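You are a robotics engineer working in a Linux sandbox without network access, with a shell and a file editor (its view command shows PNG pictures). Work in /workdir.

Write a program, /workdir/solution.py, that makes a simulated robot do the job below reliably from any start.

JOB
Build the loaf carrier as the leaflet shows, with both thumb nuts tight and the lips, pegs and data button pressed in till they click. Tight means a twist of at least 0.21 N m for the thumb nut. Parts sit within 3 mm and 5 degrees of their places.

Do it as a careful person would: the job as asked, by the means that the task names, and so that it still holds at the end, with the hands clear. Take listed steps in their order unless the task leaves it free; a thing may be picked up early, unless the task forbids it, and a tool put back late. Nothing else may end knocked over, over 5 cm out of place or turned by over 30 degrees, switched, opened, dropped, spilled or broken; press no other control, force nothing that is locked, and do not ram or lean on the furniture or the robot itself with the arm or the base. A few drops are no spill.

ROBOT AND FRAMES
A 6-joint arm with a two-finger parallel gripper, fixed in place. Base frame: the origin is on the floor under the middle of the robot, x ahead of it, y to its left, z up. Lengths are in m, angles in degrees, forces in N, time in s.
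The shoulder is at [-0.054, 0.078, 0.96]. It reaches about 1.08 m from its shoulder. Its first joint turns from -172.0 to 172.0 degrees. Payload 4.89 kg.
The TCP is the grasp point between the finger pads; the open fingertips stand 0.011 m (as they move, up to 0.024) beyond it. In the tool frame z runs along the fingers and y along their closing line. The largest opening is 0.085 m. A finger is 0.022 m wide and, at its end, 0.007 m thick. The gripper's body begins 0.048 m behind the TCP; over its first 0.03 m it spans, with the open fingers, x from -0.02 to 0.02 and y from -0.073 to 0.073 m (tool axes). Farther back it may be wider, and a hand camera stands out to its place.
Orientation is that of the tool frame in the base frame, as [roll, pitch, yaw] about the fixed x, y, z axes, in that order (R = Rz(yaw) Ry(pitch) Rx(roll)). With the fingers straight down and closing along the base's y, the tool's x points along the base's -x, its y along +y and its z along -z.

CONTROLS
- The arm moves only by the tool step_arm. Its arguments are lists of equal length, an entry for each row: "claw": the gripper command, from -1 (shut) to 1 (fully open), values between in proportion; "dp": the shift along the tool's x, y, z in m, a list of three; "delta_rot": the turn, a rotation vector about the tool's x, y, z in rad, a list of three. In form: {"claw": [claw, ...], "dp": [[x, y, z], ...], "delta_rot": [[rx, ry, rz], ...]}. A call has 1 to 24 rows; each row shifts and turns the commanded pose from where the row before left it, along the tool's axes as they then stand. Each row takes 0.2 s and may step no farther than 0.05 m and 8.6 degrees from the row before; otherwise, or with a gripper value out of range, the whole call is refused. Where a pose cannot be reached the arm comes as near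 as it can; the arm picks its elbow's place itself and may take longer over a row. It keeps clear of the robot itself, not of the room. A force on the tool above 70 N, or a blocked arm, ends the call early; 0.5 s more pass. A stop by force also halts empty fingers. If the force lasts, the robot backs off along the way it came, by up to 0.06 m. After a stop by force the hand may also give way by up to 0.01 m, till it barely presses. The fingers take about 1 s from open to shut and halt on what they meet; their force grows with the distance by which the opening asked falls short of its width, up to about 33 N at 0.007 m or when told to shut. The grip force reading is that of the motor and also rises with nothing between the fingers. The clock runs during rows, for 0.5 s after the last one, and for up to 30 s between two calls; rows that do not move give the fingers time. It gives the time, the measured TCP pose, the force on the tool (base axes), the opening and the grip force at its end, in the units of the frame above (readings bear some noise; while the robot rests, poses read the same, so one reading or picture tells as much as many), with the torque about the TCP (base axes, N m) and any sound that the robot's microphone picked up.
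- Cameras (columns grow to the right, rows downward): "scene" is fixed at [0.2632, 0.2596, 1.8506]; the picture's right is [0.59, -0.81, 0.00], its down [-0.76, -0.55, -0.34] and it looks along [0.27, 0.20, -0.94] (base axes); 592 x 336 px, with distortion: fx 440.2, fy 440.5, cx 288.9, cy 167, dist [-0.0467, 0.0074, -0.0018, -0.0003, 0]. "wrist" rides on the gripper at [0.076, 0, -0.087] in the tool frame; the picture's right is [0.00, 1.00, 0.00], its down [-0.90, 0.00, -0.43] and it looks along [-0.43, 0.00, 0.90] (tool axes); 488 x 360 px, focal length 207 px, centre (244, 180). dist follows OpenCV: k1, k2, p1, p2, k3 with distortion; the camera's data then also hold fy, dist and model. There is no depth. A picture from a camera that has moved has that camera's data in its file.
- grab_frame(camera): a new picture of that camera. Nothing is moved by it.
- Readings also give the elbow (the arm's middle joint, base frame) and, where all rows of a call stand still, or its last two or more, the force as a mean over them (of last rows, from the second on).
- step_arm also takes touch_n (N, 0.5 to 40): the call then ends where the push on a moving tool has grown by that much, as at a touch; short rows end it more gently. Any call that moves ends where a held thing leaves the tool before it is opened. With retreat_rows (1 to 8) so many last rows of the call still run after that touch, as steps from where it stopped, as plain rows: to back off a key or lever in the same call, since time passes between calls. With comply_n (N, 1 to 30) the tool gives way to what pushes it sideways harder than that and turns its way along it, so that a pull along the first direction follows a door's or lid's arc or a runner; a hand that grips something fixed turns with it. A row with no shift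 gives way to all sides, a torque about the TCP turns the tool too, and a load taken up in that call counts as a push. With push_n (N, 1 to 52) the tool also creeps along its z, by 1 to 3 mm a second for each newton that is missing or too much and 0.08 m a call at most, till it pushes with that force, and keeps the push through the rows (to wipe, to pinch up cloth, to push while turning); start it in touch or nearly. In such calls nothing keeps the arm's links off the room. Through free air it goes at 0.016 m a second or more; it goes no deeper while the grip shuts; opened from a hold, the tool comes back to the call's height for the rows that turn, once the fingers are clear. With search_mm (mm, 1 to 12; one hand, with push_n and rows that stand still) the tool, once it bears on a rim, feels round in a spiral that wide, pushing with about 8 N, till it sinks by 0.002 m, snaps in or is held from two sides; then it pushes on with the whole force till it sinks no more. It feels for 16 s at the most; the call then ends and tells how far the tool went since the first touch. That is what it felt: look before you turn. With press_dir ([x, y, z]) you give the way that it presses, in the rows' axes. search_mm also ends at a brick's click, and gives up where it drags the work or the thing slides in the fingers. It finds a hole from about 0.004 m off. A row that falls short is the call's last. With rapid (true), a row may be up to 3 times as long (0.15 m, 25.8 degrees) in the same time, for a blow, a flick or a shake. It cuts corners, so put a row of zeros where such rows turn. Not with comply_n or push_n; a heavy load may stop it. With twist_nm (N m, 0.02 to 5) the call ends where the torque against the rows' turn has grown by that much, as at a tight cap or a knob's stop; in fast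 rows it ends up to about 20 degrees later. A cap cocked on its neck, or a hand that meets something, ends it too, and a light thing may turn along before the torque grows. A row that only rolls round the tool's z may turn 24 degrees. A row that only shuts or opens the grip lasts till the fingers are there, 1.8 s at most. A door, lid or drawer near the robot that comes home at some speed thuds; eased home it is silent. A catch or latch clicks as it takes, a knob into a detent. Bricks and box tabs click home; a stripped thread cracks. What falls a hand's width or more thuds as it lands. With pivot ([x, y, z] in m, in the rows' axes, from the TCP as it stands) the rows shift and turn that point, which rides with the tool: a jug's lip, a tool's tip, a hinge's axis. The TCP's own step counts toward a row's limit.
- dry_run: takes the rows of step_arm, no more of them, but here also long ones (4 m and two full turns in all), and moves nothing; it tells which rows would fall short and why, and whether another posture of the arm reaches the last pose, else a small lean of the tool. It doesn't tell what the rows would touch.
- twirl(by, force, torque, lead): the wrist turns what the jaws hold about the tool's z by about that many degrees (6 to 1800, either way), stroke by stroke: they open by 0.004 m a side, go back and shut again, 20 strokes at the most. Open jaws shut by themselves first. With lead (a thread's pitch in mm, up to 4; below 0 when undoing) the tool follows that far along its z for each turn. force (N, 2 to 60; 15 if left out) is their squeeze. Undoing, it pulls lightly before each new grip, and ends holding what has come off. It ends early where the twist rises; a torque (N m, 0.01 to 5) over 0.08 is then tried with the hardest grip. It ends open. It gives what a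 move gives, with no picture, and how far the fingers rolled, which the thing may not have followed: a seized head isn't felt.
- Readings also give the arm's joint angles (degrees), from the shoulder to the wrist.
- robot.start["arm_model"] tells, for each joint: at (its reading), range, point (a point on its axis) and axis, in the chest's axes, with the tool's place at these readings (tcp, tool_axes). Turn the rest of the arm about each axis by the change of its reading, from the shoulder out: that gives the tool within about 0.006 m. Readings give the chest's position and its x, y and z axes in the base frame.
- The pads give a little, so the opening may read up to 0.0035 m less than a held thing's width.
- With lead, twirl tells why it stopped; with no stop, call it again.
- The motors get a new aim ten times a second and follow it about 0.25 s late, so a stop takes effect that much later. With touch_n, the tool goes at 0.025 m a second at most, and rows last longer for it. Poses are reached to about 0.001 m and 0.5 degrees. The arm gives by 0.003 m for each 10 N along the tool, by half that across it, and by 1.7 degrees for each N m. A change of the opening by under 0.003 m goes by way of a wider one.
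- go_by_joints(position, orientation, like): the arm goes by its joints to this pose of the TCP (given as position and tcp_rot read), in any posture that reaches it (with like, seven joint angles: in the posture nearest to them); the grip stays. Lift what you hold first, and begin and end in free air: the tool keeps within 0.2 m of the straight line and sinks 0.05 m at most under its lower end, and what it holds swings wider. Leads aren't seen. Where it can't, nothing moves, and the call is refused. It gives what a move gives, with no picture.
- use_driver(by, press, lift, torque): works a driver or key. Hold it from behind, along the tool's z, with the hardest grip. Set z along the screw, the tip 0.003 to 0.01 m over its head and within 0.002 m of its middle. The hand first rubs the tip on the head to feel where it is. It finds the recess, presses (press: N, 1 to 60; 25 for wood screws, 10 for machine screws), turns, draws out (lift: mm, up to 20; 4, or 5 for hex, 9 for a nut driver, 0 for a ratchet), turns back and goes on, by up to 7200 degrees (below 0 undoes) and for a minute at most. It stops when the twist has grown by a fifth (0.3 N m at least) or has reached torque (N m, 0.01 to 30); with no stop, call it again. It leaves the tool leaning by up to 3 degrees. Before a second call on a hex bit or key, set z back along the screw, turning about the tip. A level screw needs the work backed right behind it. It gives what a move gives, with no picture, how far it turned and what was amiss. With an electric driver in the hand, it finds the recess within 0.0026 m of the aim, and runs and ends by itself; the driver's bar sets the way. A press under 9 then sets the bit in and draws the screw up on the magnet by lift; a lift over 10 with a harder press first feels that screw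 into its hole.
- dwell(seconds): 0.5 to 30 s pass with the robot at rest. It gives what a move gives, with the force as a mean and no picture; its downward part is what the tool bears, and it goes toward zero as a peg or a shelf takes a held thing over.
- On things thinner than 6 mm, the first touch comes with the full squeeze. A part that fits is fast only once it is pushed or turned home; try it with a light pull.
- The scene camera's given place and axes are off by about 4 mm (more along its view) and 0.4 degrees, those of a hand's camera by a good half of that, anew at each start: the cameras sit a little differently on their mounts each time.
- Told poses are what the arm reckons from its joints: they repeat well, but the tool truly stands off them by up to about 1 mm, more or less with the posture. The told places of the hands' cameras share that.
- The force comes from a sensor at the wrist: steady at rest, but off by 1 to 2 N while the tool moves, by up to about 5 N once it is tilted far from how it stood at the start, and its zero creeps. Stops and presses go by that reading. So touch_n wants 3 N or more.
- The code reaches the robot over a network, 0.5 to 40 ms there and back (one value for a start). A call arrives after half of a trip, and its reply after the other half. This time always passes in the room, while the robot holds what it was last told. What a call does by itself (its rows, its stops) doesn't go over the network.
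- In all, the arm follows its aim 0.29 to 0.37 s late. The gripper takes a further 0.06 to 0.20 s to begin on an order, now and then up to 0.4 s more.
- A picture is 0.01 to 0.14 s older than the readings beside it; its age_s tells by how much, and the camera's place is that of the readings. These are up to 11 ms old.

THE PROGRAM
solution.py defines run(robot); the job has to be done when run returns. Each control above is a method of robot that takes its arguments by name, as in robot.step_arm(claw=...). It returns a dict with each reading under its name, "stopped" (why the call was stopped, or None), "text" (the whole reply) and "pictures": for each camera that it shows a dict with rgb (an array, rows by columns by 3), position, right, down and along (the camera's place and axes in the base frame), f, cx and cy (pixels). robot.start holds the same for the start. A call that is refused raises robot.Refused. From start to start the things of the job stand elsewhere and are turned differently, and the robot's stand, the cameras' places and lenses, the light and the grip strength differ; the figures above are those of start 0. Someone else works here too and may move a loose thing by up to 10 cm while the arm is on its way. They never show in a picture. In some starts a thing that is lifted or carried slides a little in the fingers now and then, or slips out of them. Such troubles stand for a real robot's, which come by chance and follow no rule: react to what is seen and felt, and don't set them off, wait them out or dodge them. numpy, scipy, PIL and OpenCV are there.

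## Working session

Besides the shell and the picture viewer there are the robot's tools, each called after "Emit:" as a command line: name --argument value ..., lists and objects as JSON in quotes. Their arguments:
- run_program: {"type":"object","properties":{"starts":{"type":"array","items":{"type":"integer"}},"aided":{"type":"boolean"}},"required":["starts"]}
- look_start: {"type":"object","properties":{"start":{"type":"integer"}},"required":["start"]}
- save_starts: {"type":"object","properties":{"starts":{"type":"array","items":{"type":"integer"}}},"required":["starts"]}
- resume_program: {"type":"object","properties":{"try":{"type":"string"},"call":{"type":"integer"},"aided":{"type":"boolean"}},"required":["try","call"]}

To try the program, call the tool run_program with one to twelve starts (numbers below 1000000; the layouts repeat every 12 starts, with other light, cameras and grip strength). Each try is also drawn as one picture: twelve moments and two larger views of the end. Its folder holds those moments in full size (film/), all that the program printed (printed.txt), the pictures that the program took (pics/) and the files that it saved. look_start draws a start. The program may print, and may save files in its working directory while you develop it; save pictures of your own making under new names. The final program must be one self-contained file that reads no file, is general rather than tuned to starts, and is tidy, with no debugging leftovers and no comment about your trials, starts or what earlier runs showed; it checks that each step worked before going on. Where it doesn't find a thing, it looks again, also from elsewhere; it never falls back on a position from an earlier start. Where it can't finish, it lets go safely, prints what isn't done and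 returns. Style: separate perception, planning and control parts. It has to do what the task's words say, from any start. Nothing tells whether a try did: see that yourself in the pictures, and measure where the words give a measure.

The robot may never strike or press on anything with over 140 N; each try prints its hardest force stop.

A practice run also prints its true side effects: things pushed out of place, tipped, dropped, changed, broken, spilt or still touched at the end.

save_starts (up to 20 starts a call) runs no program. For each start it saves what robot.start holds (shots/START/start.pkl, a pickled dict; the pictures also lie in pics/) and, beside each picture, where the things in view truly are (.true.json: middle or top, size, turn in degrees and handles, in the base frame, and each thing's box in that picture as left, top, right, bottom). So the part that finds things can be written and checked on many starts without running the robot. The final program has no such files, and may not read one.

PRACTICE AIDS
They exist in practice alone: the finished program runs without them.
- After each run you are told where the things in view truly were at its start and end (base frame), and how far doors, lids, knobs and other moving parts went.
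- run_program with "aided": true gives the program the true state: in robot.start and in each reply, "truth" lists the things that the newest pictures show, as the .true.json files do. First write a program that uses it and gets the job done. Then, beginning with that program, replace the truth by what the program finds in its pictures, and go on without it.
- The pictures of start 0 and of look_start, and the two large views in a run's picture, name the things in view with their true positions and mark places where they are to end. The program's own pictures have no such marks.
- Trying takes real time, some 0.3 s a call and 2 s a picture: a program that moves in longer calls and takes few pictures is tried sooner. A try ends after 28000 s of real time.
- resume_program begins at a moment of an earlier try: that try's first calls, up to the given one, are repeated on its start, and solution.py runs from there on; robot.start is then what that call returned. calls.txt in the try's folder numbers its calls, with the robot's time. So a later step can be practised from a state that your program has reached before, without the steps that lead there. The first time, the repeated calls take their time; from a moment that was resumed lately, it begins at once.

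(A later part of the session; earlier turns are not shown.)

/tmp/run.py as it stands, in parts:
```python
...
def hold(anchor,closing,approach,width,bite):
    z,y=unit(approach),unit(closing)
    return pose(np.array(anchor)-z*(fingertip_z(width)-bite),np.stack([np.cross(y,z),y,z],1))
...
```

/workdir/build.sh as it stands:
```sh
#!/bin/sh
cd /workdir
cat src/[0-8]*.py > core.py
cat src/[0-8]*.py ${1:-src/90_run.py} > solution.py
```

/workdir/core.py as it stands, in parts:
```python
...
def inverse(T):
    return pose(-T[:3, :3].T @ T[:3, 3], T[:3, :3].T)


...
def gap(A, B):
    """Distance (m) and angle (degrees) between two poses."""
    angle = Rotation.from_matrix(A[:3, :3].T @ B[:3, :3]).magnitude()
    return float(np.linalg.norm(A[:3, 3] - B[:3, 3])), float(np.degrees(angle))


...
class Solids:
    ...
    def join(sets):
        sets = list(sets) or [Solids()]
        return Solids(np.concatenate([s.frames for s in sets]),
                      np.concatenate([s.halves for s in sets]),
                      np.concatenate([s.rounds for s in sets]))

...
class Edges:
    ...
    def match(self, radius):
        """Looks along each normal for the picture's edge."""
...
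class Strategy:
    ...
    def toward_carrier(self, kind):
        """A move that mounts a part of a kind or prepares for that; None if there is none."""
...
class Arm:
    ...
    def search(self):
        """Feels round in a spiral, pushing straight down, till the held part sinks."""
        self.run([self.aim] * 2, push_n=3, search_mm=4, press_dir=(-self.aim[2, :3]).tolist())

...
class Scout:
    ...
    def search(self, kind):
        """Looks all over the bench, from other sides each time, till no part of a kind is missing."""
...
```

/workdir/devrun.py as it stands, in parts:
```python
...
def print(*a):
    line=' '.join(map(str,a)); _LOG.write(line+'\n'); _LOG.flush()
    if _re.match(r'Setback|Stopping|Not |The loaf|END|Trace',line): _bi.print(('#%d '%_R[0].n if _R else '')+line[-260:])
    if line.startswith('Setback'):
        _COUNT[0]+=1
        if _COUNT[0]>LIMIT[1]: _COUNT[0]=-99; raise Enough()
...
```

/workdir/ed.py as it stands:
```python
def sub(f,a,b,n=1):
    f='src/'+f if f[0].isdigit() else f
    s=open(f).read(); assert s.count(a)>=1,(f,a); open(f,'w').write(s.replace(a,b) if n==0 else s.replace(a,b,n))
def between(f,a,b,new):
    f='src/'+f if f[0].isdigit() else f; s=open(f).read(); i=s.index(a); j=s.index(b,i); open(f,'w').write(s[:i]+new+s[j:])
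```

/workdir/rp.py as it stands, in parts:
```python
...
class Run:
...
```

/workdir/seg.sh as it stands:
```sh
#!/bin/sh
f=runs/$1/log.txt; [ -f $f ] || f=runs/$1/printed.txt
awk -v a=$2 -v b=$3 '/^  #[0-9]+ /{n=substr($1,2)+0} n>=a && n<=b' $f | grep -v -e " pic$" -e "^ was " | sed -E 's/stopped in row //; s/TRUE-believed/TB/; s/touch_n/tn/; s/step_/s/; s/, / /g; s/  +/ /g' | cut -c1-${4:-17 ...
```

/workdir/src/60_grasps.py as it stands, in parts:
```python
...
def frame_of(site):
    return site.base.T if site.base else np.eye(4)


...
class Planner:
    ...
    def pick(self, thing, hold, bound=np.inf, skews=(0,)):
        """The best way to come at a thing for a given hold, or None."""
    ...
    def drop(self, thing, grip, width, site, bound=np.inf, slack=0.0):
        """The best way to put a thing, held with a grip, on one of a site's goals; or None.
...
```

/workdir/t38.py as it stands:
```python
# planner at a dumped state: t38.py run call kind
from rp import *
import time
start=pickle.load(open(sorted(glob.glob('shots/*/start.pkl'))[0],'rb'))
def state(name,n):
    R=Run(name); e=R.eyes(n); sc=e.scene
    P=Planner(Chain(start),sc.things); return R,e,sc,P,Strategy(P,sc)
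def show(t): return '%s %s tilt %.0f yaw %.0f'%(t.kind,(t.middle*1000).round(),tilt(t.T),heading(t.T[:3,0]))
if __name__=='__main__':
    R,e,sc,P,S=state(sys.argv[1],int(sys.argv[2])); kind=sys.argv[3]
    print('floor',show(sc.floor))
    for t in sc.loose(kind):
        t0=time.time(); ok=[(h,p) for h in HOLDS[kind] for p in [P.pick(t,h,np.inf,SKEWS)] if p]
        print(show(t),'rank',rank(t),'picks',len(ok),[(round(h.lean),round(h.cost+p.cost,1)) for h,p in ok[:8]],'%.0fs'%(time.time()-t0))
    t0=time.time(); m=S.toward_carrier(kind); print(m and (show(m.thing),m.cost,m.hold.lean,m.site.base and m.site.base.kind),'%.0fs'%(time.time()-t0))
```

```bash
cd /workdir; ./seg.sh 032_start224 415 505 150 | grep -v -E "^ #[0-9]+ t[0-9]+ s(1[0-9]|2[0-4]|9|8) \[.* w85"
```

```text
 track nut [449.1 9.1 759.3] [ 180. 0. -178.3] m0.77 TB [-0.1 -0.1 -0.8] yaw -74.0 tilt 180
 reconsidered True nut [449.1 9.1 759.3] [ 180. 0. -178.3] m0.77 TB [-0.1 -0.1 -0.8] yaw -74.0 tilt 180 (2.0s)
== t753 #418 CARRY nut [795.7 56.2 740. ] [0. 0. 0.] m0.77 -> floor cost 0.0 lean 0 open 48
 #419 t760 s18 [796.7 56.5 815.3] [179.8 0.0 -179.8] F[-0.7 1.5 1.1] T[-0.21 -0.1 -0.02] w48.4 
 track nut [795.5 56.3 740. ] [0. 0. 0.] m0.76 TB [-346.5 -47.3 -0.5] yaw -74.0 tilt 180
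 #421 t761 s2 [796.7 56.6 804.1] [179.8 0.0 -179.8] F[-0.3 0.3 0.8] T[-0.01 -0.05 -0.01] w48.4 
 #422 t763 s7 tn=8 [796.9 56.4 770.5] [179.8 0.0 -179.8] F[-0.8 1.3 1.1] T[-0.15 -0.12 -0.03] w48.4 
 #423 t764 s1 [796.9 56.4 770.5] [179.8 0.0 -179.8] F[-1.0 1.4 1.1] T[-0.19 -0.16 -0.03] w31.3 
 #424 t766 s6 [796.5 56.4 787.9] [179.8 0.0 -179.8] F[-0.9 0.8 -0.2] T[-0.09 -0.12 -0.03] w31.3 
 hand slid=False nut(hand) [ 0.8 -0. 31.6] [180. -0. 180.] m0.75 TB [-346.8 -47.3 -16.7] yaw -74.0 tilt 180
 #426 t770 s15 [683. 283.6 949.1] [179.9 0.2 -172.9] F[-1.0 1.1 0.2] T[-0.17 -0.13 -0.02] w30.7 
 hand slid=False nut(hand) [ 0.8 -0. 31.6] [-180. -0. 180.] m0.06 TB [-233.1 -274.1 -178.2] yaw -74.0 tilt 180
Setback: the nut is held askew.
 #428 t771 s3 [683. 283.6 949.2] [179.9 0.2 -172.9] F[-1.1 1.1 0.3] T[-0.16 -0.15 -0.01] w30.7 
 #429 t774 s4 [682.7 283.3 977.3] [179.9 0.2 -172.9] F[-1.0 1.2 -0.4] T[-0.17 -0.13 -0.03] w30.7 
 #430 t777 s12 [777.1 117. 830.8] [-180.0 0.2 -170.7] F[-1.2 0.8 0.3] T[-0.11 -0.18 -0.03] w30.7 
 #431 t781 s23 tn=4 [777.1 117. 767.2] [-180.0 0.2 -170.7] F[-0.5 0.4 0.9] T[-0.07 -0.1 -0.03] w30.7 18: touch 
 #432 t782 s1 [777. 117. 767.2] [-180.0 0.2 -170.7] F[-1.1 0.7 0.5] T[-0.09 -0.15 -0.03] w38.7 
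 #433 t784 s6 [776.8 116.9 812.4] [-180.0 0.2 -170.7] F[-1.5 1.4 -0.1] T[-0.19 -0.22 -0.04] w38.7 
Setback: the nut has been put down unsteadily.
== t784 #433 REVIEW [776. 117. 745.]
 track nut [776.2 117. 735.7] [ 0. -0.2 9.3] m0.59 TB [-327.1 -108. 3.8] yaw -74.0 tilt 180
 reconsidered True nut [775.7 116.5 739.2] [ 0. 0. -2.6] m0.76 TB [-326.7 -107.5 0.3] yaw -74.0 tilt 180 (2.2s)
 found 
== t798 #441 CARRY nut [775.7 116.5 739.2] [ 0. 0. -2.6] m0.76 -> floor cost 0.0 lean 0 open 48
 #442 t803 s13 [775.4 116.8 815. ] [179.9 -0.5 177.5] F[-1.0 1.8 0.7] T[-0.24 -0.15 0.0] w48.4 
 track nut [776. 116.5 739.2] [ 0. -0. -2.6] m0.79 TB [-327. -107.5 0.3] yaw -74.0 tilt 180
 #444 t804 s2 [775.5 117. 803.7] [179.9 -0.5 177.5] F[-1.6 1.1 1.1] T[-0.14 -0.24 -0.02] w48.4 
 #445 t806 s7 tn=8 [775.8 117.1 769.6] [179.9 -0.6 177.5] F[-1.5 1.5 0.9] T[-0.21 -0.23 -0.03] w48.4 
 #446 t808 s1 [775.7 117.1 769.8] [-179.8 -0.3 177.5] F[-1.2 0.8 1.0] T[-0.13 -0.18 -0.04] w31.9 
 #447 t810 s6 [775.7 117.1 787.4] [-179.8 -0.3 177.5] F[-1.2 0.7 -0.1] T[-0.09 -0.19 -0.04] w31.9 
 hand slid=False nut(hand) [-0.8 -0.1 31.2] [-180. 0.3 -180. ] m0.74 TB [-327.2 -107.6 -16.7] yaw -74.0 tilt 180
 #449 t814 s15 [681.1 284. 948.3] [179.9 -0.3 -172.6] F[-0.8 0.8 1.1] T[-0.13 -0.13 -0.03] w31.9 
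 hand slid=False nut(hand) [-1. -0.1 31.5] [-180. 0.3 -180. ] m0.74 TB [-233. -274.8 -177.4] yaw -74.0 tilt 180
 floor 0.77 floor [611.4 472.5 756.5] [ 0. -0. 7.2] m0.00 TB [ 0.6 0.5 -0. ] yaw -83.0 tilt 0
 #451 t815 s4 tn=7 [681.5 284.1 934.3] [179.9 -0.3 -172.6] F[-0.8 1.1 0.7] T[-0.14 -0.12 -0.02] w31.9 
 #452 t816 s2 [681.5 284.1 934.4] [179.9 -0.3 -172.6] F[-0.7 1.1 0.6] T[-0.14 -0.1 -0.02] w31.9 
 #453 t818 s2 [680.2 283.9 933.4] [179.9 -0.3 -173.1] F[-1.3 0.6 0.9] T[-0.07 -0.19 -0.03] w31.9 
 lined [ 0.6 -0.1 0.6] 0.32
 #454 t819 s10 tn=4 [680.2 283.8 927.1] [179.9 -0.3 -173.1] F[-0.9 0.8 1.5] T[-0.11 -0.16 -0.02] w31.9 5: touch 
 left 15.1
 #455 t822 s11 push_n=5 [681.5 284.5 919.8] [-179.6 -0.3 99.2] F[0.0 0.8 0.6] T[-0.09 -0.12 -0.02] w31.9 
 rolled 7.8
 #456 t823 s1 [681.4 284.6 919.8] [-179.6 -0.3 99.3] F[-0.5 0.3 0.9] T[-0.04 -0.07 -0.02] w39.7 
== t823 #456 TIGHTEN nut [681.6 283.8 880.5] [ 0. -0. 7.2] m0.74
 #457 t824 s1 [681.4 284.6 919.8] [-179.6 -0.3 99.3] F[-0.7 0.7 0.8] T[-0.09 -0.11 -0.03] w47.7 
 floor 0.79 floor [611.5 472. 756.5] [ 0. -0. 7.3] m0.00 TB [ 0.5 1. -0. ] yaw -83.0 tilt 0
 height 6.6 nut [682. 283.4 880.5] [ 0. -0. 7.3] m0.80 TB [-233. -274.4 -141. ] yaw -74.0 tilt 180
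 #459 t825 s2 [680.9 283.1 917.8] [179.7 -0.1 99.3] F[-0.3 1.3 1.2] T[-0.18 -0.06 -0.03] w47.7 
 #460 t826 s2 [682.2 283.1 917.6] [-179.9 0.2 99.3] F[-0.6 1.5 0.5] T[-0.21 -0.1 -0.03] w47.7 
 #461 t892 twirl0 by=1800 lead=1.25 torque=0.3 [681.4 284.3 915.6] [179.7 0.0 39.2] F[-0.8 1.5 0.9] T[-0.21 -0.13 -0.03] w47.7 fingers rolled=960.0 st
 floor 0.74 floor [611.3 472.8 756.5] [ 0. -0. 7.2] m0.00 TB [ 0.7 0.2 -0. ] yaw -83.0 tilt 0
 height 3.6 nut [681.5 284.1 880.5] [ 0. -0. 7.2] m0.72 TB [-232.5 -275.1 -141. ] yaw -74.0 tilt 180
 #463 t893 s2 [681.5 284.4 914.6] [179.7 0.0 39.2] F[-0.8 1.4 0.6] T[-0.19 -0.13 -0.03] w47.7 
 #464 t894 s2 [681.6 284.4 914.6] [-179.8 -0.1 39.2] F[-1.1 1.6 0.7] T[-0.2 -0.17 -0.03] w47.7 
 #465 t961 twirl0 by=1800 lead=1.25 torque=0.3 [681.8 284.6 913.2] [-180.0 0.0 39.7] F[-1.5 0.9 0.8] T[-0.11 -0.23 -0.03] w47.7 fingers rolled=900.0 s
 floor 0.70 floor [611.4 472.5 756.5] [ 0. -0. 7.2] m0.00 TB [ 0.6 0.5 -0. ] yaw -83.0 tilt 0
 height 0.0 nut [681.5 283.7 880.5] [ 0. -0. 7.2] m0.71 TB [-232.5 -274.7 -141. ] yaw -74.0 tilt 180
 #467 t962 s2 [681. 283.9 911. ] [-180.0 0.0 39.6] F[-1.0 0.5 1.0] T[-0.07 -0.14 -0.04] w47.7 
 #468 t963 s2 [681. 283.9 911. ] [-180.0 0.0 39.7] F[-0.9 0.8 1.0] T[-0.1 -0.14 -0.03] w47.7 
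 #469 t1001 twirl0 by=1800 lead=1.25 torque=0.3 [681.5 284.4 910.5] [179.8 -0.1 129.5] F[-1.1 1.2 0.5] T[-0.16 -0.17 -0.03] w47.1 the twist at the wri
 floor 0.72 floor [611.4 472.2 756.5] [ 0. -0. 7.3] m0.00 TB [ 0.6 0.8 -0. ] yaw -83.0 tilt 0
 height -0.6 nut [681.9 283.6 880.5] [ 0. -0. 7.3] m0.65 TB [-232.9 -274.6 -141. ] yaw -74.0 tilt 180
 #471 t1003 s6 [681.1 284.5 955.7] [179.6 0.0 139.1] F[-1.3 0.6 0.4] T[-0.08 -0.18 -0.01] w47.1 
== t1003 #471 CARRY nut [449.1 9.1 759.3] [ 180. 0. -178.3] m0.77 -> bench cost 10.6 lean 150 open 48
 #472 t1008 s16 [438.9 43.1 806.4] [180.0 29.8 106.7] F[-0.5 -1.3 -0.1] T[0.15 -0.06 0.05] w48.0 
 track nut [449.1 9.4 759.3] [180. -0. 105.] m0.55 TB [-0.1 -0.4 -0.8] yaw -74.0 tilt 180
 #474 t1009 s2 [440.9 37.9 797.1] [-180.0 29.8 105.1] F[-1.5 -1.2 -0.1] T[0.14 -0.16 0.09] w48.0 
 #475 t1011 s7 tn=8 [445.8 21.4 767. ] [-180.0 29.8 105.1] F[-1.3 -0.8 -0.6] T[0.03 -0.16 0.1] w48.0 
 #476 t1013 s1 [445.8 21.6 767.2] [-180.0 29.8 105.1] F[-1.2 -1.0 -0.1] T[0.08 -0.17 0.09] w31.9 
 #477 t1015 s6 [445.8 21.8 785.4] [-180.0 29.8 105.1] F[-0.6 -1.5 -0.9] T[0.12 -0.07 0.04] w31.9 
 hand slid=False nut(hand) [-8. -0.1 13.7] [-0. 30. 0.] m0.87 TB [-0.5 0.8 0.4] yaw -74.0 tilt 180
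 #479 t1020 s19 [796.7 39.7 788.7] [179.9 -60.1 90.1] F[-2.5 3.4 0.9] T[-0.32 -0.27 -0.34] w31.9 
 hand slid=False nut(hand) [-8.1 -0. 13.9] [-0. 30. 0.] m0.67 TB [0. 0.5 1.6] yaw -9.0 tilt 90
 #481 t1021 s3 tn=7 [796.6 40. 779.1] [179.9 -60.1 90.1] F[-2.7 3.6 0.6] T[-0.3 -0.29 -0.38] w31.9 
 #482 t1022 s2 [796.7 39.9 779.2] [179.9 -60.1 90.1] F[-2.8 3.8 0.7] T[-0.3 -0.3 -0.38] w31.9 
 #483 t1023 s2 [795.9 39.2 779.2] [179.9 -60.1 90.1] F[-2.4 3.6 0.8] T[-0.31 -0.25 -0.33] w31.9 
 lined [0.5 0.2 0.4] 0.13
 #484 t1026 s12 tn=4 [795.9 39.1 769.1] [179.8 -60.1 90.1] F[-2.4 4.2 1.5] T[-0.31 -0.29 -0.35] w31.9 8: touch 
 left -0.5
 #485 t1026 s1 [795.9 39.1 769.1] [179.8 -60.1 90.2] F[-2.8 4.0 0.9] T[-0.32 -0.3 -0.39] w39.7 
 #486 t1028 s6 [796.4 -0. 791.2] [179.8 -60.1 90.1] F[-2.2 4.5 0.7] T[-0.32 -0.24 -0.3] w39.7 
 track nut [793.9 46.4 755.6] [ 0.6 -90. -90.4] m0.64 TB [0.2 0.1 0.4] yaw 0.0 tilt 90
== t1028 #487 CARRY nut [793.9 46.4 755.6] [ 0.6 -90. -90.4] m0.64 -> bench cost 3.4 lean 45 open 48
 #488 t1034 s24 [769.6 77.4 858.8] [-176.8 -30.4 -120.6] F[-0.2 -1.1 0.0] T[0.17 -0.01 -0.03] w48.7 
 #489 t1037 s11 [794.3 106.1 801.9] [179.8 -45.1 -89.9] F[-1.3 -1.8 -0.9] T[0.1 -0.09 0.12] w48.7 
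 track nut [793.7 46.9 755.6] [178.1 90. -92.8] m0.45 TB [ 0.1 -0.4 0.4] yaw 0.0 tilt 90
Setback: the nut does not look as expected.
== t1037 #490 REVIEW [794. 56. 756.]
 #492 t1044 s1 [822. -3.7 961.1] [-179.8 -6.1 114.6] F[-1.1 1.5 1.1] T[-0.22 -0.17 -0.02] w85.3 
 track nut [793.7 46.7 755.6] [178.8 90. -91.6] m0.49 TB [ 0.2 -0.2 0.4] yaw 0.0 tilt 90
 reconsidered True nut [793.7 46.7 755.6] [178.8 90. -91.6] m0.49 TB [ 0.2 -0.2 0.4] yaw 0.0 tilt 90 (2.1s)
 found 
== t1053 #499 CARRY nut [793.7 46.7 755.6] [178.8 90. -91.6] m0.49 -> bench cost 3.4 lean 45 open 48
 #500 t1059 s14 [794.6 106.4 802.1] [179.7 -44.9 -90.3] F[-1.0 -1.5 -0.9] T[0.09 -0.07 0.08] w48.4 
 track nut [793.8 46.9 755.6] [179.4 90. -90.9] m0.51 TB [ 0.2 -0.4 0.4] yaw 0.0 tilt 90
 #502 t1060 s2 [794. 98.1 794. ] [179.8 -44.9 -90.4] F[-1.2 -1.2 -0.9] T[0.04 -0.08 0.1] w48.4 
 #503 t1062 s7 tn=8 [794.3 74.1 769.7] [179.7 -44.9 -90.3] F[-0.9 -1.2 -0.8] T[0.07 -0.04 0.08] w48.4 
 #504 t1064 s1 [794.3 74.2 769.7] [179.7 -44.9 -90.3] F[-1.0 -1.3 -0.5] T[0.11 -0.05 0.09] w31.3 
 #505 t1066 s6 [794.2 74.1 787.8] [179.7 -44.9 -90.3] F[-1.1 -1.8 -1.3] T[0.09 -0.1 0.07] w31.3 
```

```bash
cd /workdir; cat src/60_grasps.py
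```

```text
# ======================================================================
# Planning, part 2: how to hold a part and how to put it in its place
# ======================================================================

BACK_OFF = 0.045        # the straight way along the fingers to and from a part
PULL_OUT = 0.018        # the straight lift that frees a part from its rack
HOVER = 0.02            # height of the last look over the entry
RELEASE = 0.004         # how far each finger opens to let go
ROD_OPENING = 0.03      # the opening with which a tie rod is approached
SIGHT_SLANT = 6.0       # degrees between the fingers and the middle of the camera's free view

Hold = namedtuple('Hold', 'cost tool width lean purchase')
Pick = namedtuple('Pick', 'cost tool opening spin')
Site = namedtuple('Site', 'base goals entry')       # goals are poses on a base thing, if any
Drop = namedtuple('Drop', 'cost goal spin')
Move = namedtuple('Move', 'cost thing pick hold site')
Stroke = namedtuple('Stroke', 'thing tool shift force')     # without force, it hooks from behind


def _holds(anchors, closings, width, bites, lean_cost, approach=-Z):
    """Tool poses in a part's frame. The pads close on an anchor and reach past it by a bite."""
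    leans = [0] + [k * a for a in (7, 15, 25, 35, 45, 55, 70, 90, 120, 135, 150) for k in (1, -1)]
    holds = []
    for (anchor, cost), y, lean, bite in itertools.product(anchors, closings, leans + [180], bites):
        z = turn(y, lean) @ approach
        tcp = np.array(anchor) - z * (fingertip_z(width) - bite)
        cost += lean_cost * abs(lean) + 300 * (bites[0] - bite)
        holds.append(Hold(cost, pose(tcp, np.stack([np.cross(y, z), y, z], 1)), width,
                          angle_between(z, -Z), None))
    return holds


def _end_on(hold):
    """Tells whether the camera would look along the part's axis, and not see it slide."""
    return abs(unit(CAMERA_AT - PINCH) @ hold.tool[2, :3]) > np.cos(np.radians(35))


def _purchase(kind, hold):
    """How far in from their rims the pads bear on a part."""
    x, back = (grid((0.01, 0.001), (0.018, 0.001)) + (0, 0.018)).T
    inside, solids = np.minimum(0.011 - np.abs(x), back), SHAPES[kind].solids.moved(inverse(hold.tool))
    faces = [np.column_stack([x, 0 * x + side * (hold.width / 2 - 0.00025), fingertip_z(hold.width) - back])
             for side in (-1, 1)]
    return min(inside[solids.distance(face) < 0].max(initial=0) for face in faces)


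def _ranked(kind, holds):
    """The holds that give enough purchase, the best first."""
    rated = [(hold, _purchase(kind, hold)) for hold in holds]
    return sorted((hold._replace(cost=hold.cost + 300 * max(0.006 - purchase, 0), purchase=purchase)
                   for hold, purchase in rated if purchase > 0.0015), key=lambda hold: hold.cost)


HOLDS = {kind: _ranked(kind, holds) for kind, holds in {
    'lip': _holds([((0, y, 0.009), 100 * abs(y)) for y in (0, -0.015, 0.015, -0.03, 0.03)],
                  [X], 0.014, (0.006, 0.003, 0.0, -0.003), 0.05)
    + _holds([((0, y, 0.008), 3) for y in (-0.03, 0.03)], [Z], 0.016, (0.003, 0.0, -0.003), 0.02, -X),
    'divider': _holds([((0, 0, 0.056), 0), ((-0.024, 0, 0.05), 1), ((0.024, 0, 0.05), 1)],
                      [Y], 0.01, (0.012, 0.006), 0.02)
    + _holds([((0, 0, 0.042), 4), ((0, 0, 0.014), 5)], [X], 0.08, (0.0035, 0.0, -0.003, -0.0057), 0.02),
    'end plate': _holds([((0.009, 0, 0.096), 0), ((-0.004, 0, 0.098), 0.4), ((0.045, 0, 0.098), 1.5),
                         ((-0.046, 0, 0.056), 3), ((-0.053, 0, 0.063), 5), ((0, 0, 0.07), 4)],
                        [Y, -Y], 0.016, (0.016, 0.011, 0.006), 0.015)
    + [h for side in (Y, -Y) for h in
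       _holds([((-0.04, 0, 0.038), 5)], [Z, -Z], 0.076, (0.005, 0.002, -0.0015), 0.02, side)],
    'rod': [h for h in _holds([((0, 0, 0.098), 0), ((0, 0, 0.07), 2)], [Y], 0.012,
                              (0.014, 0.0045, 0.0005, -0.002, -0.0043), 0.05) if not _end_on(h)],
    'rail': _holds([((0, y, 0.004), 100 * abs(y)) for y in (0, -0.02, 0.02, -0.06, 0.06)],
                   [X], 0.04, (0.008, 0.004, 0.002), 0.1),
    'nut': _holds([((0, 0, 0.013), 0)], [Y], 0.032, (0.006, 0.003, 0.0, -0.0015, -0.003), 0.05),
    'peg': _holds([((0, 0, 0.0205), 0)], [Y], 0.02, (0.0175, 0.008, 0.004, 0.001), 0.05)
    + _holds([((0, 0, 0.0125), 3.5)], [Y], 0.02, (0.0048, 0.003, 0.0014), 0.05),
    'button': _holds([((0, 0, 0.009), 0)], [Y], 0.024, (0.006, 0.003, 0.0, -0.002), 0.05)
    + _holds([((0, 0, 0.0118), 1.5)], [Y], 0.024, (0.004,), 0.05),
}.items()}

# For mounting, the fingers point roughly the way of the push, and a part that takes a push
# sits well between the pads. A divider is held by its faces, and an end plate by its tall part,
# or else it jams on its tie rod.
MAX_LEAN = {'lip': 35, 'divider': 45, 'end plate': 55, 'rod': 55, 'rail': 15, 'nut': 0,
            'peg': 55, 'button': 55}
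MOUNTING_HOLDS = {kind: [h for h in holds if h.lean < MAX_LEAN[kind] + 0.1 and h.width < 0.05
                         and (kind not in SNAPS + ('rod',) or h.purchase > 0.0075)
                         and (kind != 'end plate' or h.tool[2, 3] > 0.09)]
                  for kind, holds in HOLDS.items()}


@lru_cache(maxsize=None)
def symmetries(kind):
    """The motions, in a part's frame, that leave it as it is."""
    spins = range(0, 360, 15) if kind in ROUND else (0,) if kind == 'end plate' else (0, 180)
    ends = [np.eye(4)] + [pose((0, 0, RAIL_Z), turn(X, 180))] * (kind == 'rod')
    return np.array([pose(R=turn(Z, a)) @ end for a in spins for end in ends])


def backed(tool, by=BACK_OFF):
    return shifted(tool, -by * tool[:3, 2])


def aligned(grip, hold):
    """A part's pose in the tool frame once the closing pads have squared and centred it."""
    anchor = apply(hold.tool, PINCH)
    R = rotation_between(grip[:3, :3] @ hold.tool[:3, 1], Y) @ grip[:3, :3]
    return pose(apply(grip, anchor) * (1, 0, 1) - R @ anchor, R)


def frame_of(site):
    return site.base.T if site.base else np.eye(4)


def rolls(thing):
    return thing.kind in ROUND and abs(thing.T[2, 2]) < 0.5


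def from_above(tools, sideways):
    """Tells which tool poses point downward enough, with their closing line about level."""
    return (tools[..., 2, 2] < -0.3) & (np.abs(tools[..., 2, 1]) < sideways)


class Planner:
    """Chooses grasps and places among the things as they are believed to stand."""

    def __init__(self, chain, things):
        self.chain, self.things = chain, things

    def space(self, opening, load=None, without=()):
        return Space(self.chain, [t for t in self.things if t not in without], opening, load)

    def vantage(self, space, lowest, target, distance, yaw, lean):
        """A pose above a height from which the camera sees a target, along a line that leans
        toward `yaw`."""
        changes = sorted(itertools.product((0, 1, 2, 4), (0, 1, -1, 2, -2, 4, -4), (0, 1, -1, 2, 3)),
                         key=lambda c: np.abs(c).sum())
        for farther, swing, slant in changes:
            R = facing(yaw + 20 * swing, lean + 12 * slant - SIGHT_SLANT)
            sight = facing(yaw + 20 * swing, lean + 12 * slant)[:, 2]
            tool = pose(target - (distance + 0.04 * farther) * sight - R @ CAMERA_AT, R)
            if (tool[2, 3] > lowest and self.chain.spare(tool)[0] > 0.012
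                    and space.clearance(tool, 0.03) >= 0.03):
                return tool
        return None

    def _strain(self, tools, lift):
        """A cost for poses near the end of the arm's reach (infinite beyond it), and a
        small one that keeps the last joint near the middle of its range."""
        q, spare = self.chain.joints(tools)
        for by in (-BACK_OFF * tools[:, :3, 2], lift * Z):
            moved = tools.copy()
            moved[:, :3, 3] += by
            spare = np.minimum(spare, self.chain.spare(moved))
        cost = 150 * np.maximum(0.02 - spare, 0) + 0.1 * np.abs(q[:, 5])
        cost += 3 * np.maximum(np.abs(q[:, 5]) - 2.6, 0)
        return np.where(spare > LEAST_SPARE, cost, np.inf)

    @staticmethod
    def _tightness(space, tool, way):
        """A cost for little room round the hand at a pose and on its way; infinite for none."""
        if space.clearance(tool, 0.001, False) < 0.001:
            return np.inf
        least = 0.008
        for T in [shifted(tool, 0.005 * Z)] + way:
            least = space.clearance(T, least, False)
            if least < 0.0012:
                return np.inf
        return 5 * (1 - least / 0.008) ** 2

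    @staticmethod
    def _blindness(space, tool, point):
        """A cost for a pose from which other things hide a point from the camera."""
        return float(space.solids.hide(apply(tool, CAMERA_AT), np.array([point]))[0])

    def pick(self, thing, hold, bound=np.inf, skews=(0,)):
        """The best way to come at a thing for a given hold, or None."""
        spins = symmetries(thing.kind)
        spins = spins[from_above(thing.T @ spins @ hold.tool, 0.8)]
        options = [(turned(T, Z, skew, apply(T, PINCH)), skew, S)
                   for S, T in zip(spins, thing.T @ spins @ hold.tool) for skew in skews]
        if not options:
            return None
        costs = self._strain(np.array([T for T, *_ in options]), PULL_OUT)
        costs += [0.25 * abs(skew) + 0.3 * (1 + T[2, 2]) + 3 * abs(T[2, 1]) for T, skew, _ in options]
        if costs.min() >= bound:
            return None
        best, own = None, thing.solids()
        most = (FULL_OPENING - hold.width) / 2
        margins = sorted({min(m, most) for m in (0.016, 0.011, 0.008, 0.005, 0.003)}, reverse=True)
        shut = self.space(hold.width, without=[thing])
        for i in np.argsort(costs):
            tool, skew, spin = options[i]
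            if costs[i] >= bound:
                break
            if any(shut.clearance(shifted(tool, h * Z), 0.001) < 0.001 for h in (0, PULL_OUT)):
                continue
            way = [backed(tool, by) for by in (0.015, 0.03, BACK_OFF)]
            costs[i] += self._blindness(shut, way[-1], thing.middle)
            for margin in margins:
                if margin > 0.008 and not skew:
                    continue
                space = shut.opened(hold.width + 2 * margin)
                room = min(space.hand.clearance(T, own, 0.008) for T in (tool, way[0]))
                cost = costs[i] + 3 * (1 - room / 0.008) ** 2 if room > 0.002 else np.inf
                if cost < bound:
                    cost += self._tightness(space, tool, way)
                if cost < bound:
                    bound, best = cost, Pick(cost, tool, hold.width + 2 * margin, spin)
        return best

    def _drops(self, kind, grip, site):
        """The tool poses within reach that put a held part on a goal, cheapest first."""
        spins = symmetries(kind)
        tools = frame_of(site) @ np.array(site.goals)[:, None] @ spins @ inverse(grip)
        index = np.argwhere(from_above(tools, 0.2))
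        tools = tools[tuple(index.T)]
        costs = self._strain(tools, site.entry + HOVER) + 0.01 * index[:, 0]
        costs += 3 * np.abs(tools[:, 2, 1])
        return [(tools[i], Drop(costs[i], site.goals[index[i, 0]], spins[index[i, 1]]))
                for i in np.argsort(costs) if np.isfinite(costs[i])]

    def drop(self, thing, grip, width, site, bound=np.inf, slack=0.0):
        """The best way to put a thing, held with a grip, on one of a site's goals; or None.
        The hand may be short of room below it by a slack."""
        shut, best = self.space(width, without=[thing]), None
        space = shut.opened(min(width + 2 * RELEASE, FULL_OPENING))
        for tool, option in self._drops(thing.kind, grip, site):
            if option.cost >= bound:
                break
            tool = shifted(tool, slack * Z)
            if shut.clearance(tool, 0.001) >= 0.001:
                down = [shifted(tool, h * Z) for h in np.arange(site.entry + HOVER, 0.01, -0.03)]
                cost = option.cost + self._blindness(shut, down[0], (down[0] @ grip)[:3, 3])
                cost += self._tightness(space, tool, [backed(tool, 0.02), backed(tool)] + down)
                if cost < bound:
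                    bound, best = cost, option._replace(cost=cost)
        return best

    def move(self, thing, site, holds=HOLDS, skews=(0,), bound=np.inf):
        """The cheapest way to take a thing to a site, or None."""
        best = None
        for hold in holds[thing.kind] if site.goals else ():
            if hold.cost >= bound - 0.3:
                break
            grip = inverse(hold.tool)
            if id(hold) in thing.failed or not self._drops(thing.kind, grip, site):
                continue
            pick = self.pick(thing, hold, bound - hold.cost, skews)
            drop = pick and self.drop(thing, grip, hold.width, site, bound - hold.cost - pick.cost)
            if drop:
                bound = hold.cost + pick.cost + drop.cost
                best = Move(bound, thing, pick, hold, site)
        return best

    def reach_for(self, point, opening, bite, leans, without=()):
        """A pose with room round it whose fingertips reach past a point by a bite, or None."""
        space, outward = self.space(opening, without=without), heading(point - self.chain.base)
        for lean, swing in itertools.product(leans, (0, 30, -30, 60, -60, 90, -90, 135, -135)):
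            R = facing(outward + swing, lean)
            tool = pose(point + (bite - fingertip_z(opening)) * R[:, 2], R)
            way = [backed(tool, by) for by in (0.015, 0.03, BACK_OFF)]
            if self._strain(tool[None], 0)[0] < 2 and self._tightness(space, tool, way) < 1.5:
                return tool
        return None

    def stroke(self, thing, shift):
        """How the lowest edge of the shut fingertips can draw a part along: from behind if there
        is room, else by pressing on it. A part that rolls escapes a pressing edge soon."""
        way, own, space = unit(shift), thing.solids(), self.space(0.0, without=[thing])
        skin = apply(thing.T, thing.shape.skin)
        rear, low = ((thing.middle - skin) @ way).max(), skin[:, 2].min() + 0.003
        rolling = rolls(thing) and abs(way @ thing.T[:3, 2]) < 0.7
        sideways = (0, 0.03, -0.03) if rolling and thing.kind == 'rod' else (0,)
        swings = sorted(np.arange(-180, 180, 20), key=lambda a: abs(wrap(a, 180)))
        for behind, lean, aside, swing in itertools.product(
                (rear + 0.011, rear + 0.004, 0.7 * rear, 0.35 * rear, 0), (10, 28, 45, -35, -55),
                sideways, swings):
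            R = facing(heading(-way) + swing, lean)
            point = thing.middle - behind * way + aside * np.cross(Z, way)
            tool = pose(np.r_[point[:2], low] - R @ (0.011 * np.sign(lean), 0, fingertip_z(0.0)), R)
            if (self._strain(tool[None], 0.03)[0] > 2
                    or space.clearance(shifted(tool, 0.03 * Z), 0.001) < 0.001):
                continue
            rise = next(h for h in np.arange(0, 0.3, 0.0007)
                        if space.hand.clearance(shifted(tool, h * Z), own, 0.001) > 0)
            hooks, tool = behind > rear, shifted(tool, rise * Z)
            if hooks and low + rise > thing.middle[2] + 0.001:
                continue
            trail = behind + 0.0075 * abs(R[:, 1] @ way)
            by = min(2 * trail + 0.003, np.linalg.norm(shift)) * way if rolling and not hooks else shift
            by = by + hooks * (behind - rear) * way
            path = Space.line(shifted(tool, 0.025 * Z), tool) + Space.line(tool, shifted(tool, by))
            if space.passes(path, 0.0008) and max(space.way_out(path[0])[1], default=0) > 0.025:
                return Stroke(thing, tool, by, 0 if hooks else 5 if rolling else 12)
        return None

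    def pull(self, scene, rod, shift):
        """A pose that takes the floor by a tie rod, as low as there is room for the pull."""
        beside = self.space(ROD_OPENING, without=[scene.floor] + scene.mounted())
        for height, lean in itertools.product((0.03, 0.06, 0.134), (0, 15, 30, 45)):
            tool = self.reach_for(apply(scene.floor.T, rod + height * Z), ROD_OPENING, 0.008, [lean])
            if tool is not None and beside.passes(Space.line(tool, shifted(tool, shift)), 0.004):
                return tool
        return None

    def over_nut(self, T, yaw=None):
        """The pose that turns a nut at T."""
        yaw = heading(T[:3, 3] - self.chain.base) if yaw is None else yaw
        return pose(apply(T, HOLDS['nut'][0].tool[:3, 3]), facing(yaw))
```

```bash
cd /workdir; cat > t53.py <<'E'
# turn of the tool during carries
import glob,re,numpy as np,collections
def nums(s): return np.array(re.findall(r'-?\d+\.?\d*',s),float)
D=collections.defaultdict(list)
for f in sorted(glob.glob('runs/032*/log.txt')):
    L=open(f).read().split('\n')
    for i,l in enumerate(L):
        if 'CARRY' in l:
            kind=re.search(r'CARRY (lip|divider|end plate|rod|rail|nut|peg|button)',l).group(1)
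            seg=[]
            for x in L[i+1:]:
                if x.startswith('=='): break
                seg.append(x)
            h=[k for k,x in enumerate(seg) if x.startswith(' hand')]
            if len(h)<2: continue
            def last(k): 
                x=next(x for x in seg[k::-1] if re.match(r'  #\d+ t\d+ step',x)); a=re.findall(r'\[(.*?)\]',x); return nums(a[0]),nums(a[1])
            (p0,e0),(p1,e1)=last(h[0]),last(h[1])
            D[kind].append(abs((e1[2]-e0[2]+180)%360-180))
for k,v in D.items(): print(k,np.sort(np.round(v).astype(int)))
E
python t53.py
```

```text
lip [  1   2   2   2   3   3   4   4   5   7   7   8   9  11  14  14  16  16
  18  20  24  24  45  46  52  81  87  89  90  91  91  94  98 101 111 130
 139 165 172]
divider [  0   0   0   0   0   2   2   4   4   4   6   6   7  11  12 167 174 176
 176 176 176 179 180]
end plate [ 0  0  0  0  0  1  1  1  2  3  3  4  4  4  4  4  4  6  6  7  7 12 12 15
 20]
rod [  0  12  15  15  15  15  16  18  19  19  20  21  21  22  22  27  27  29
  30  30  30  32  32  33  33  33  34  34  34  34  34  34  35  36  37  37
  42  44  45  45  45  45  47  49  49  50  54  56  58  60  60  61  62  64
  64  67  71  72  72  78  79  80  82  90  90  96 120]
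rail [ 0  0  0  1  2  2  4  4  6  8 12]
nut [  0   3   6   7  10  12  15  15  15  16  20  22  22  23  24  26  28  30
  34  36  37  57  70  82  90  90  98 119 121]
button [  2   4  17  22  42  45  51  75 116 120]
peg [  6  15  16  18  22  22  27  27  27  30  30  32  32  33  34  36  45  49
  56  59  60  60 109 158]
```

```bash
cd /workdir; cat > t54.py <<'E'
from t38 import *
for s in range(216,228):
    R=Run(f'032_start{s}'); out=[]
    for l in R.L:
        m=re.match(r'== t\d+ #(\d+) CARRY (divider|lip)',l)
        if m:
            n=int(m.group(1)); kind=m.group(2)
            if n not in R.st: continue
            _,e,sc,P,S=state(R.name,n); t0=time.time(); mv=S.toward_carrier(kind)
            if not mv: continue
            d=P.drop(mv.thing,inverse(mv.hold.tool),mv.hold.width,mv.site)
            seat=frame_of(mv.site)@d.goal@d.spin@mv.hold.tool
            out.append('%s l%.0f c%.1f t%.0f %.0fs'%(kind[0],mv.hold.lean,mv.cost,gap(mv.pick.tool,seat)[1],time.time()-t0))
    print(s,' | '.join(out))
E
python t54.py; python - <<'E'
from ed import *
sub('60_grasps.py',"if hold.cost >= bound - 0.3:","if hold.cost >= bound - 0.1:")
E
./build.sh devrun.py; python t54.py
```

```text
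216 l l0 c0.6 t16 0s | l l0 c0.2 t3 0s | l l0 c1.8 t89 0s | d l0 c0.1 t4 0s | d l15 c0.6 t176 0s
217 l l0 c0.2 t2 0s | l l0 c0.3 t5 0s | l l7 c3.3 t8 0s | l l0 c0.2 t3 0s | l l35 c9.3 t81 2s | l l0 c0.2 t91 0s | d l0 c0.1 t11 0s | d l15 c0.6 t170 0s
218 l l35 c6.8 t111 1s | l l25 c9.0 t87 1s | l l25 c12.6 t52 3s | l l0 c0.2 t45 0s | d l0 c0.1 t2 0s | d l15 c0.6 t179 0s
219 l l0 c0.1 t130 0s | l l0 c0.2 t24 0s | l l0 c1.6 t3 0s | d l0 c0.1 t3 0s | d l7 c0.4 t178 0s
220 l l0 c0.3 t24 0s | l l0 c2.9 t101 0s | l l0 c0.1 t91 0s | d l0 c0.1 t6 0s | d l15 c0.6 t175 0s
221 l l0 c0.2 t7 0s | l l0 c0.2 t7 0s | l l0 c0.2 t139 0s | d l0 c0.1 t5 0s | d l15 c0.6 t176 0s | d l15 c0.6 t176 0s
222 l l0 c1.2 t8 0s | l l7 c0.8 t4 0s | l l45 c11.1 t1 3s | l l0 c0.2 t91 0s | d l7 c0.4 t168 0s | d l35 c0.9 t11 0s
223 l l0 c0.1 t94 0s | l l0 c1.9 t5 0s | l l0 c0.2 t16 0s | d l0 c0.1 t0 0s | d l0 c0.1 t0 0s
224 l l0 c1.8 t15 0s | l l0 c0.2 t10 0s | l l0 c0.2 t11 0s | l l0 c0.3 t20 0s | d l0 c0.1 t7 0s | d l45 c1.1 t6 0s
225 l l0 c2.1 t2 0s | l l0 c2.4 t164 0s | l l25 c5.5 t98 0s | d l0 c0.1 t1 0s | d l0 c0.1 t0 0s
226 l l0 c3.3 t14 0s | l l0 c0.1 t46 0s | l l0 c3.8 t9 0s | d l0 c0.1 t4 0s | d l7 c0.4 t176 0s
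227 l l0 c0.2 t3 0s | l l0 c0.2 t4 0s | l l0 c5.0 t20 0s | l l0 c0.3 t173 0s | d l0 c0.1 t1 0s | d l7 c0.4 t179 0s
216 l l0 c0.6 t16 0s | l l0 c0.2 t3 0s | l l0 c1.8 t89 0s | d l0 c0.1 t4 0s | d l15 c0.5 t4 0s
217 l l0 c0.2 t2 0s | l l0 c0.3 t5 0s | l l7 c3.3 t8 0s | l l0 c0.2 t3 0s | l l35 c9.3 t81 2s | l l0 c0.2 t91 0s | d l0 c0.1 t11 0s | d l15 c0.4 t10 0s
218 l l35 c6.8 t111 1s | l l25 c9.0 t87 1s | l l25 c12.6 t52 3s | l l0 c0.2 t45 0s | d l0 c0.1 t2 0s | d l15 c0.5 t1 0s
219 l l0 c0.1 t130 0s | l l0 c0.2 t24 0s | l l0 c1.6 t3 0s | d l0 c0.1 t3 0s | d l7 c0.3 t2 0s
220 l l0 c0.3 t24 0s | l l0 c2.9 t101 0s | l l0 c0.1 t91 0s | d l0 c0.1 t6 0s | d l15 c0.4 t5 0s
221 l l0 c0.2 t7 0s | l l0 c0.2 t7 0s | l l0 c0.2 t139 0s | d l0 c0.1 t5 0s | d l15 c0.5 t4 0s | d l15 c0.5 t4 0s
222 l l0 c1.2 t8 0s | l l7 c0.8 t4 0s | l l45 c11.1 t1 3s | l l0 c0.2 t91 0s | d l7 c0.2 t12 0s | d l35 c0.9 t11 0s
223 l l0 c0.1 t94 0s | l l0 c1.9 t5 0s | l l0 c0.2 t16 0s | d l0 c0.1 t0 0s | d l0 c0.1 t0 0s
224 l l0 c1.8 t15 0s | l l0 c0.2 t10 0s | l l0 c0.2 t11 0s | l l0 c0.3 t20 0s | d l0 c0.1 t7 0s | d l45 c1.1 t6 0s
225 l l0 c2.1 t2 0s | l l0 c2.4 t164 0s | l l25 c5.5 t98 0s | d l0 c0.1 t1 0s | d l0 c0.1 t0 0s
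226 l l0 c3.2 t166 0s | l l0 c0.1 t46 0s | l l0 c3.8 t9 0s | d l0 c0.1 t4 0s | d l7 c0.3 t4 0s
227 l l0 c0.2 t3 0s | l l0 c0.2 t4 0s | l l0 c5.0 t20 0s | l l0 c0.3 t173 0s | d l0 c0.1 t1 0s | d l7 c0.3 t1 0s
```

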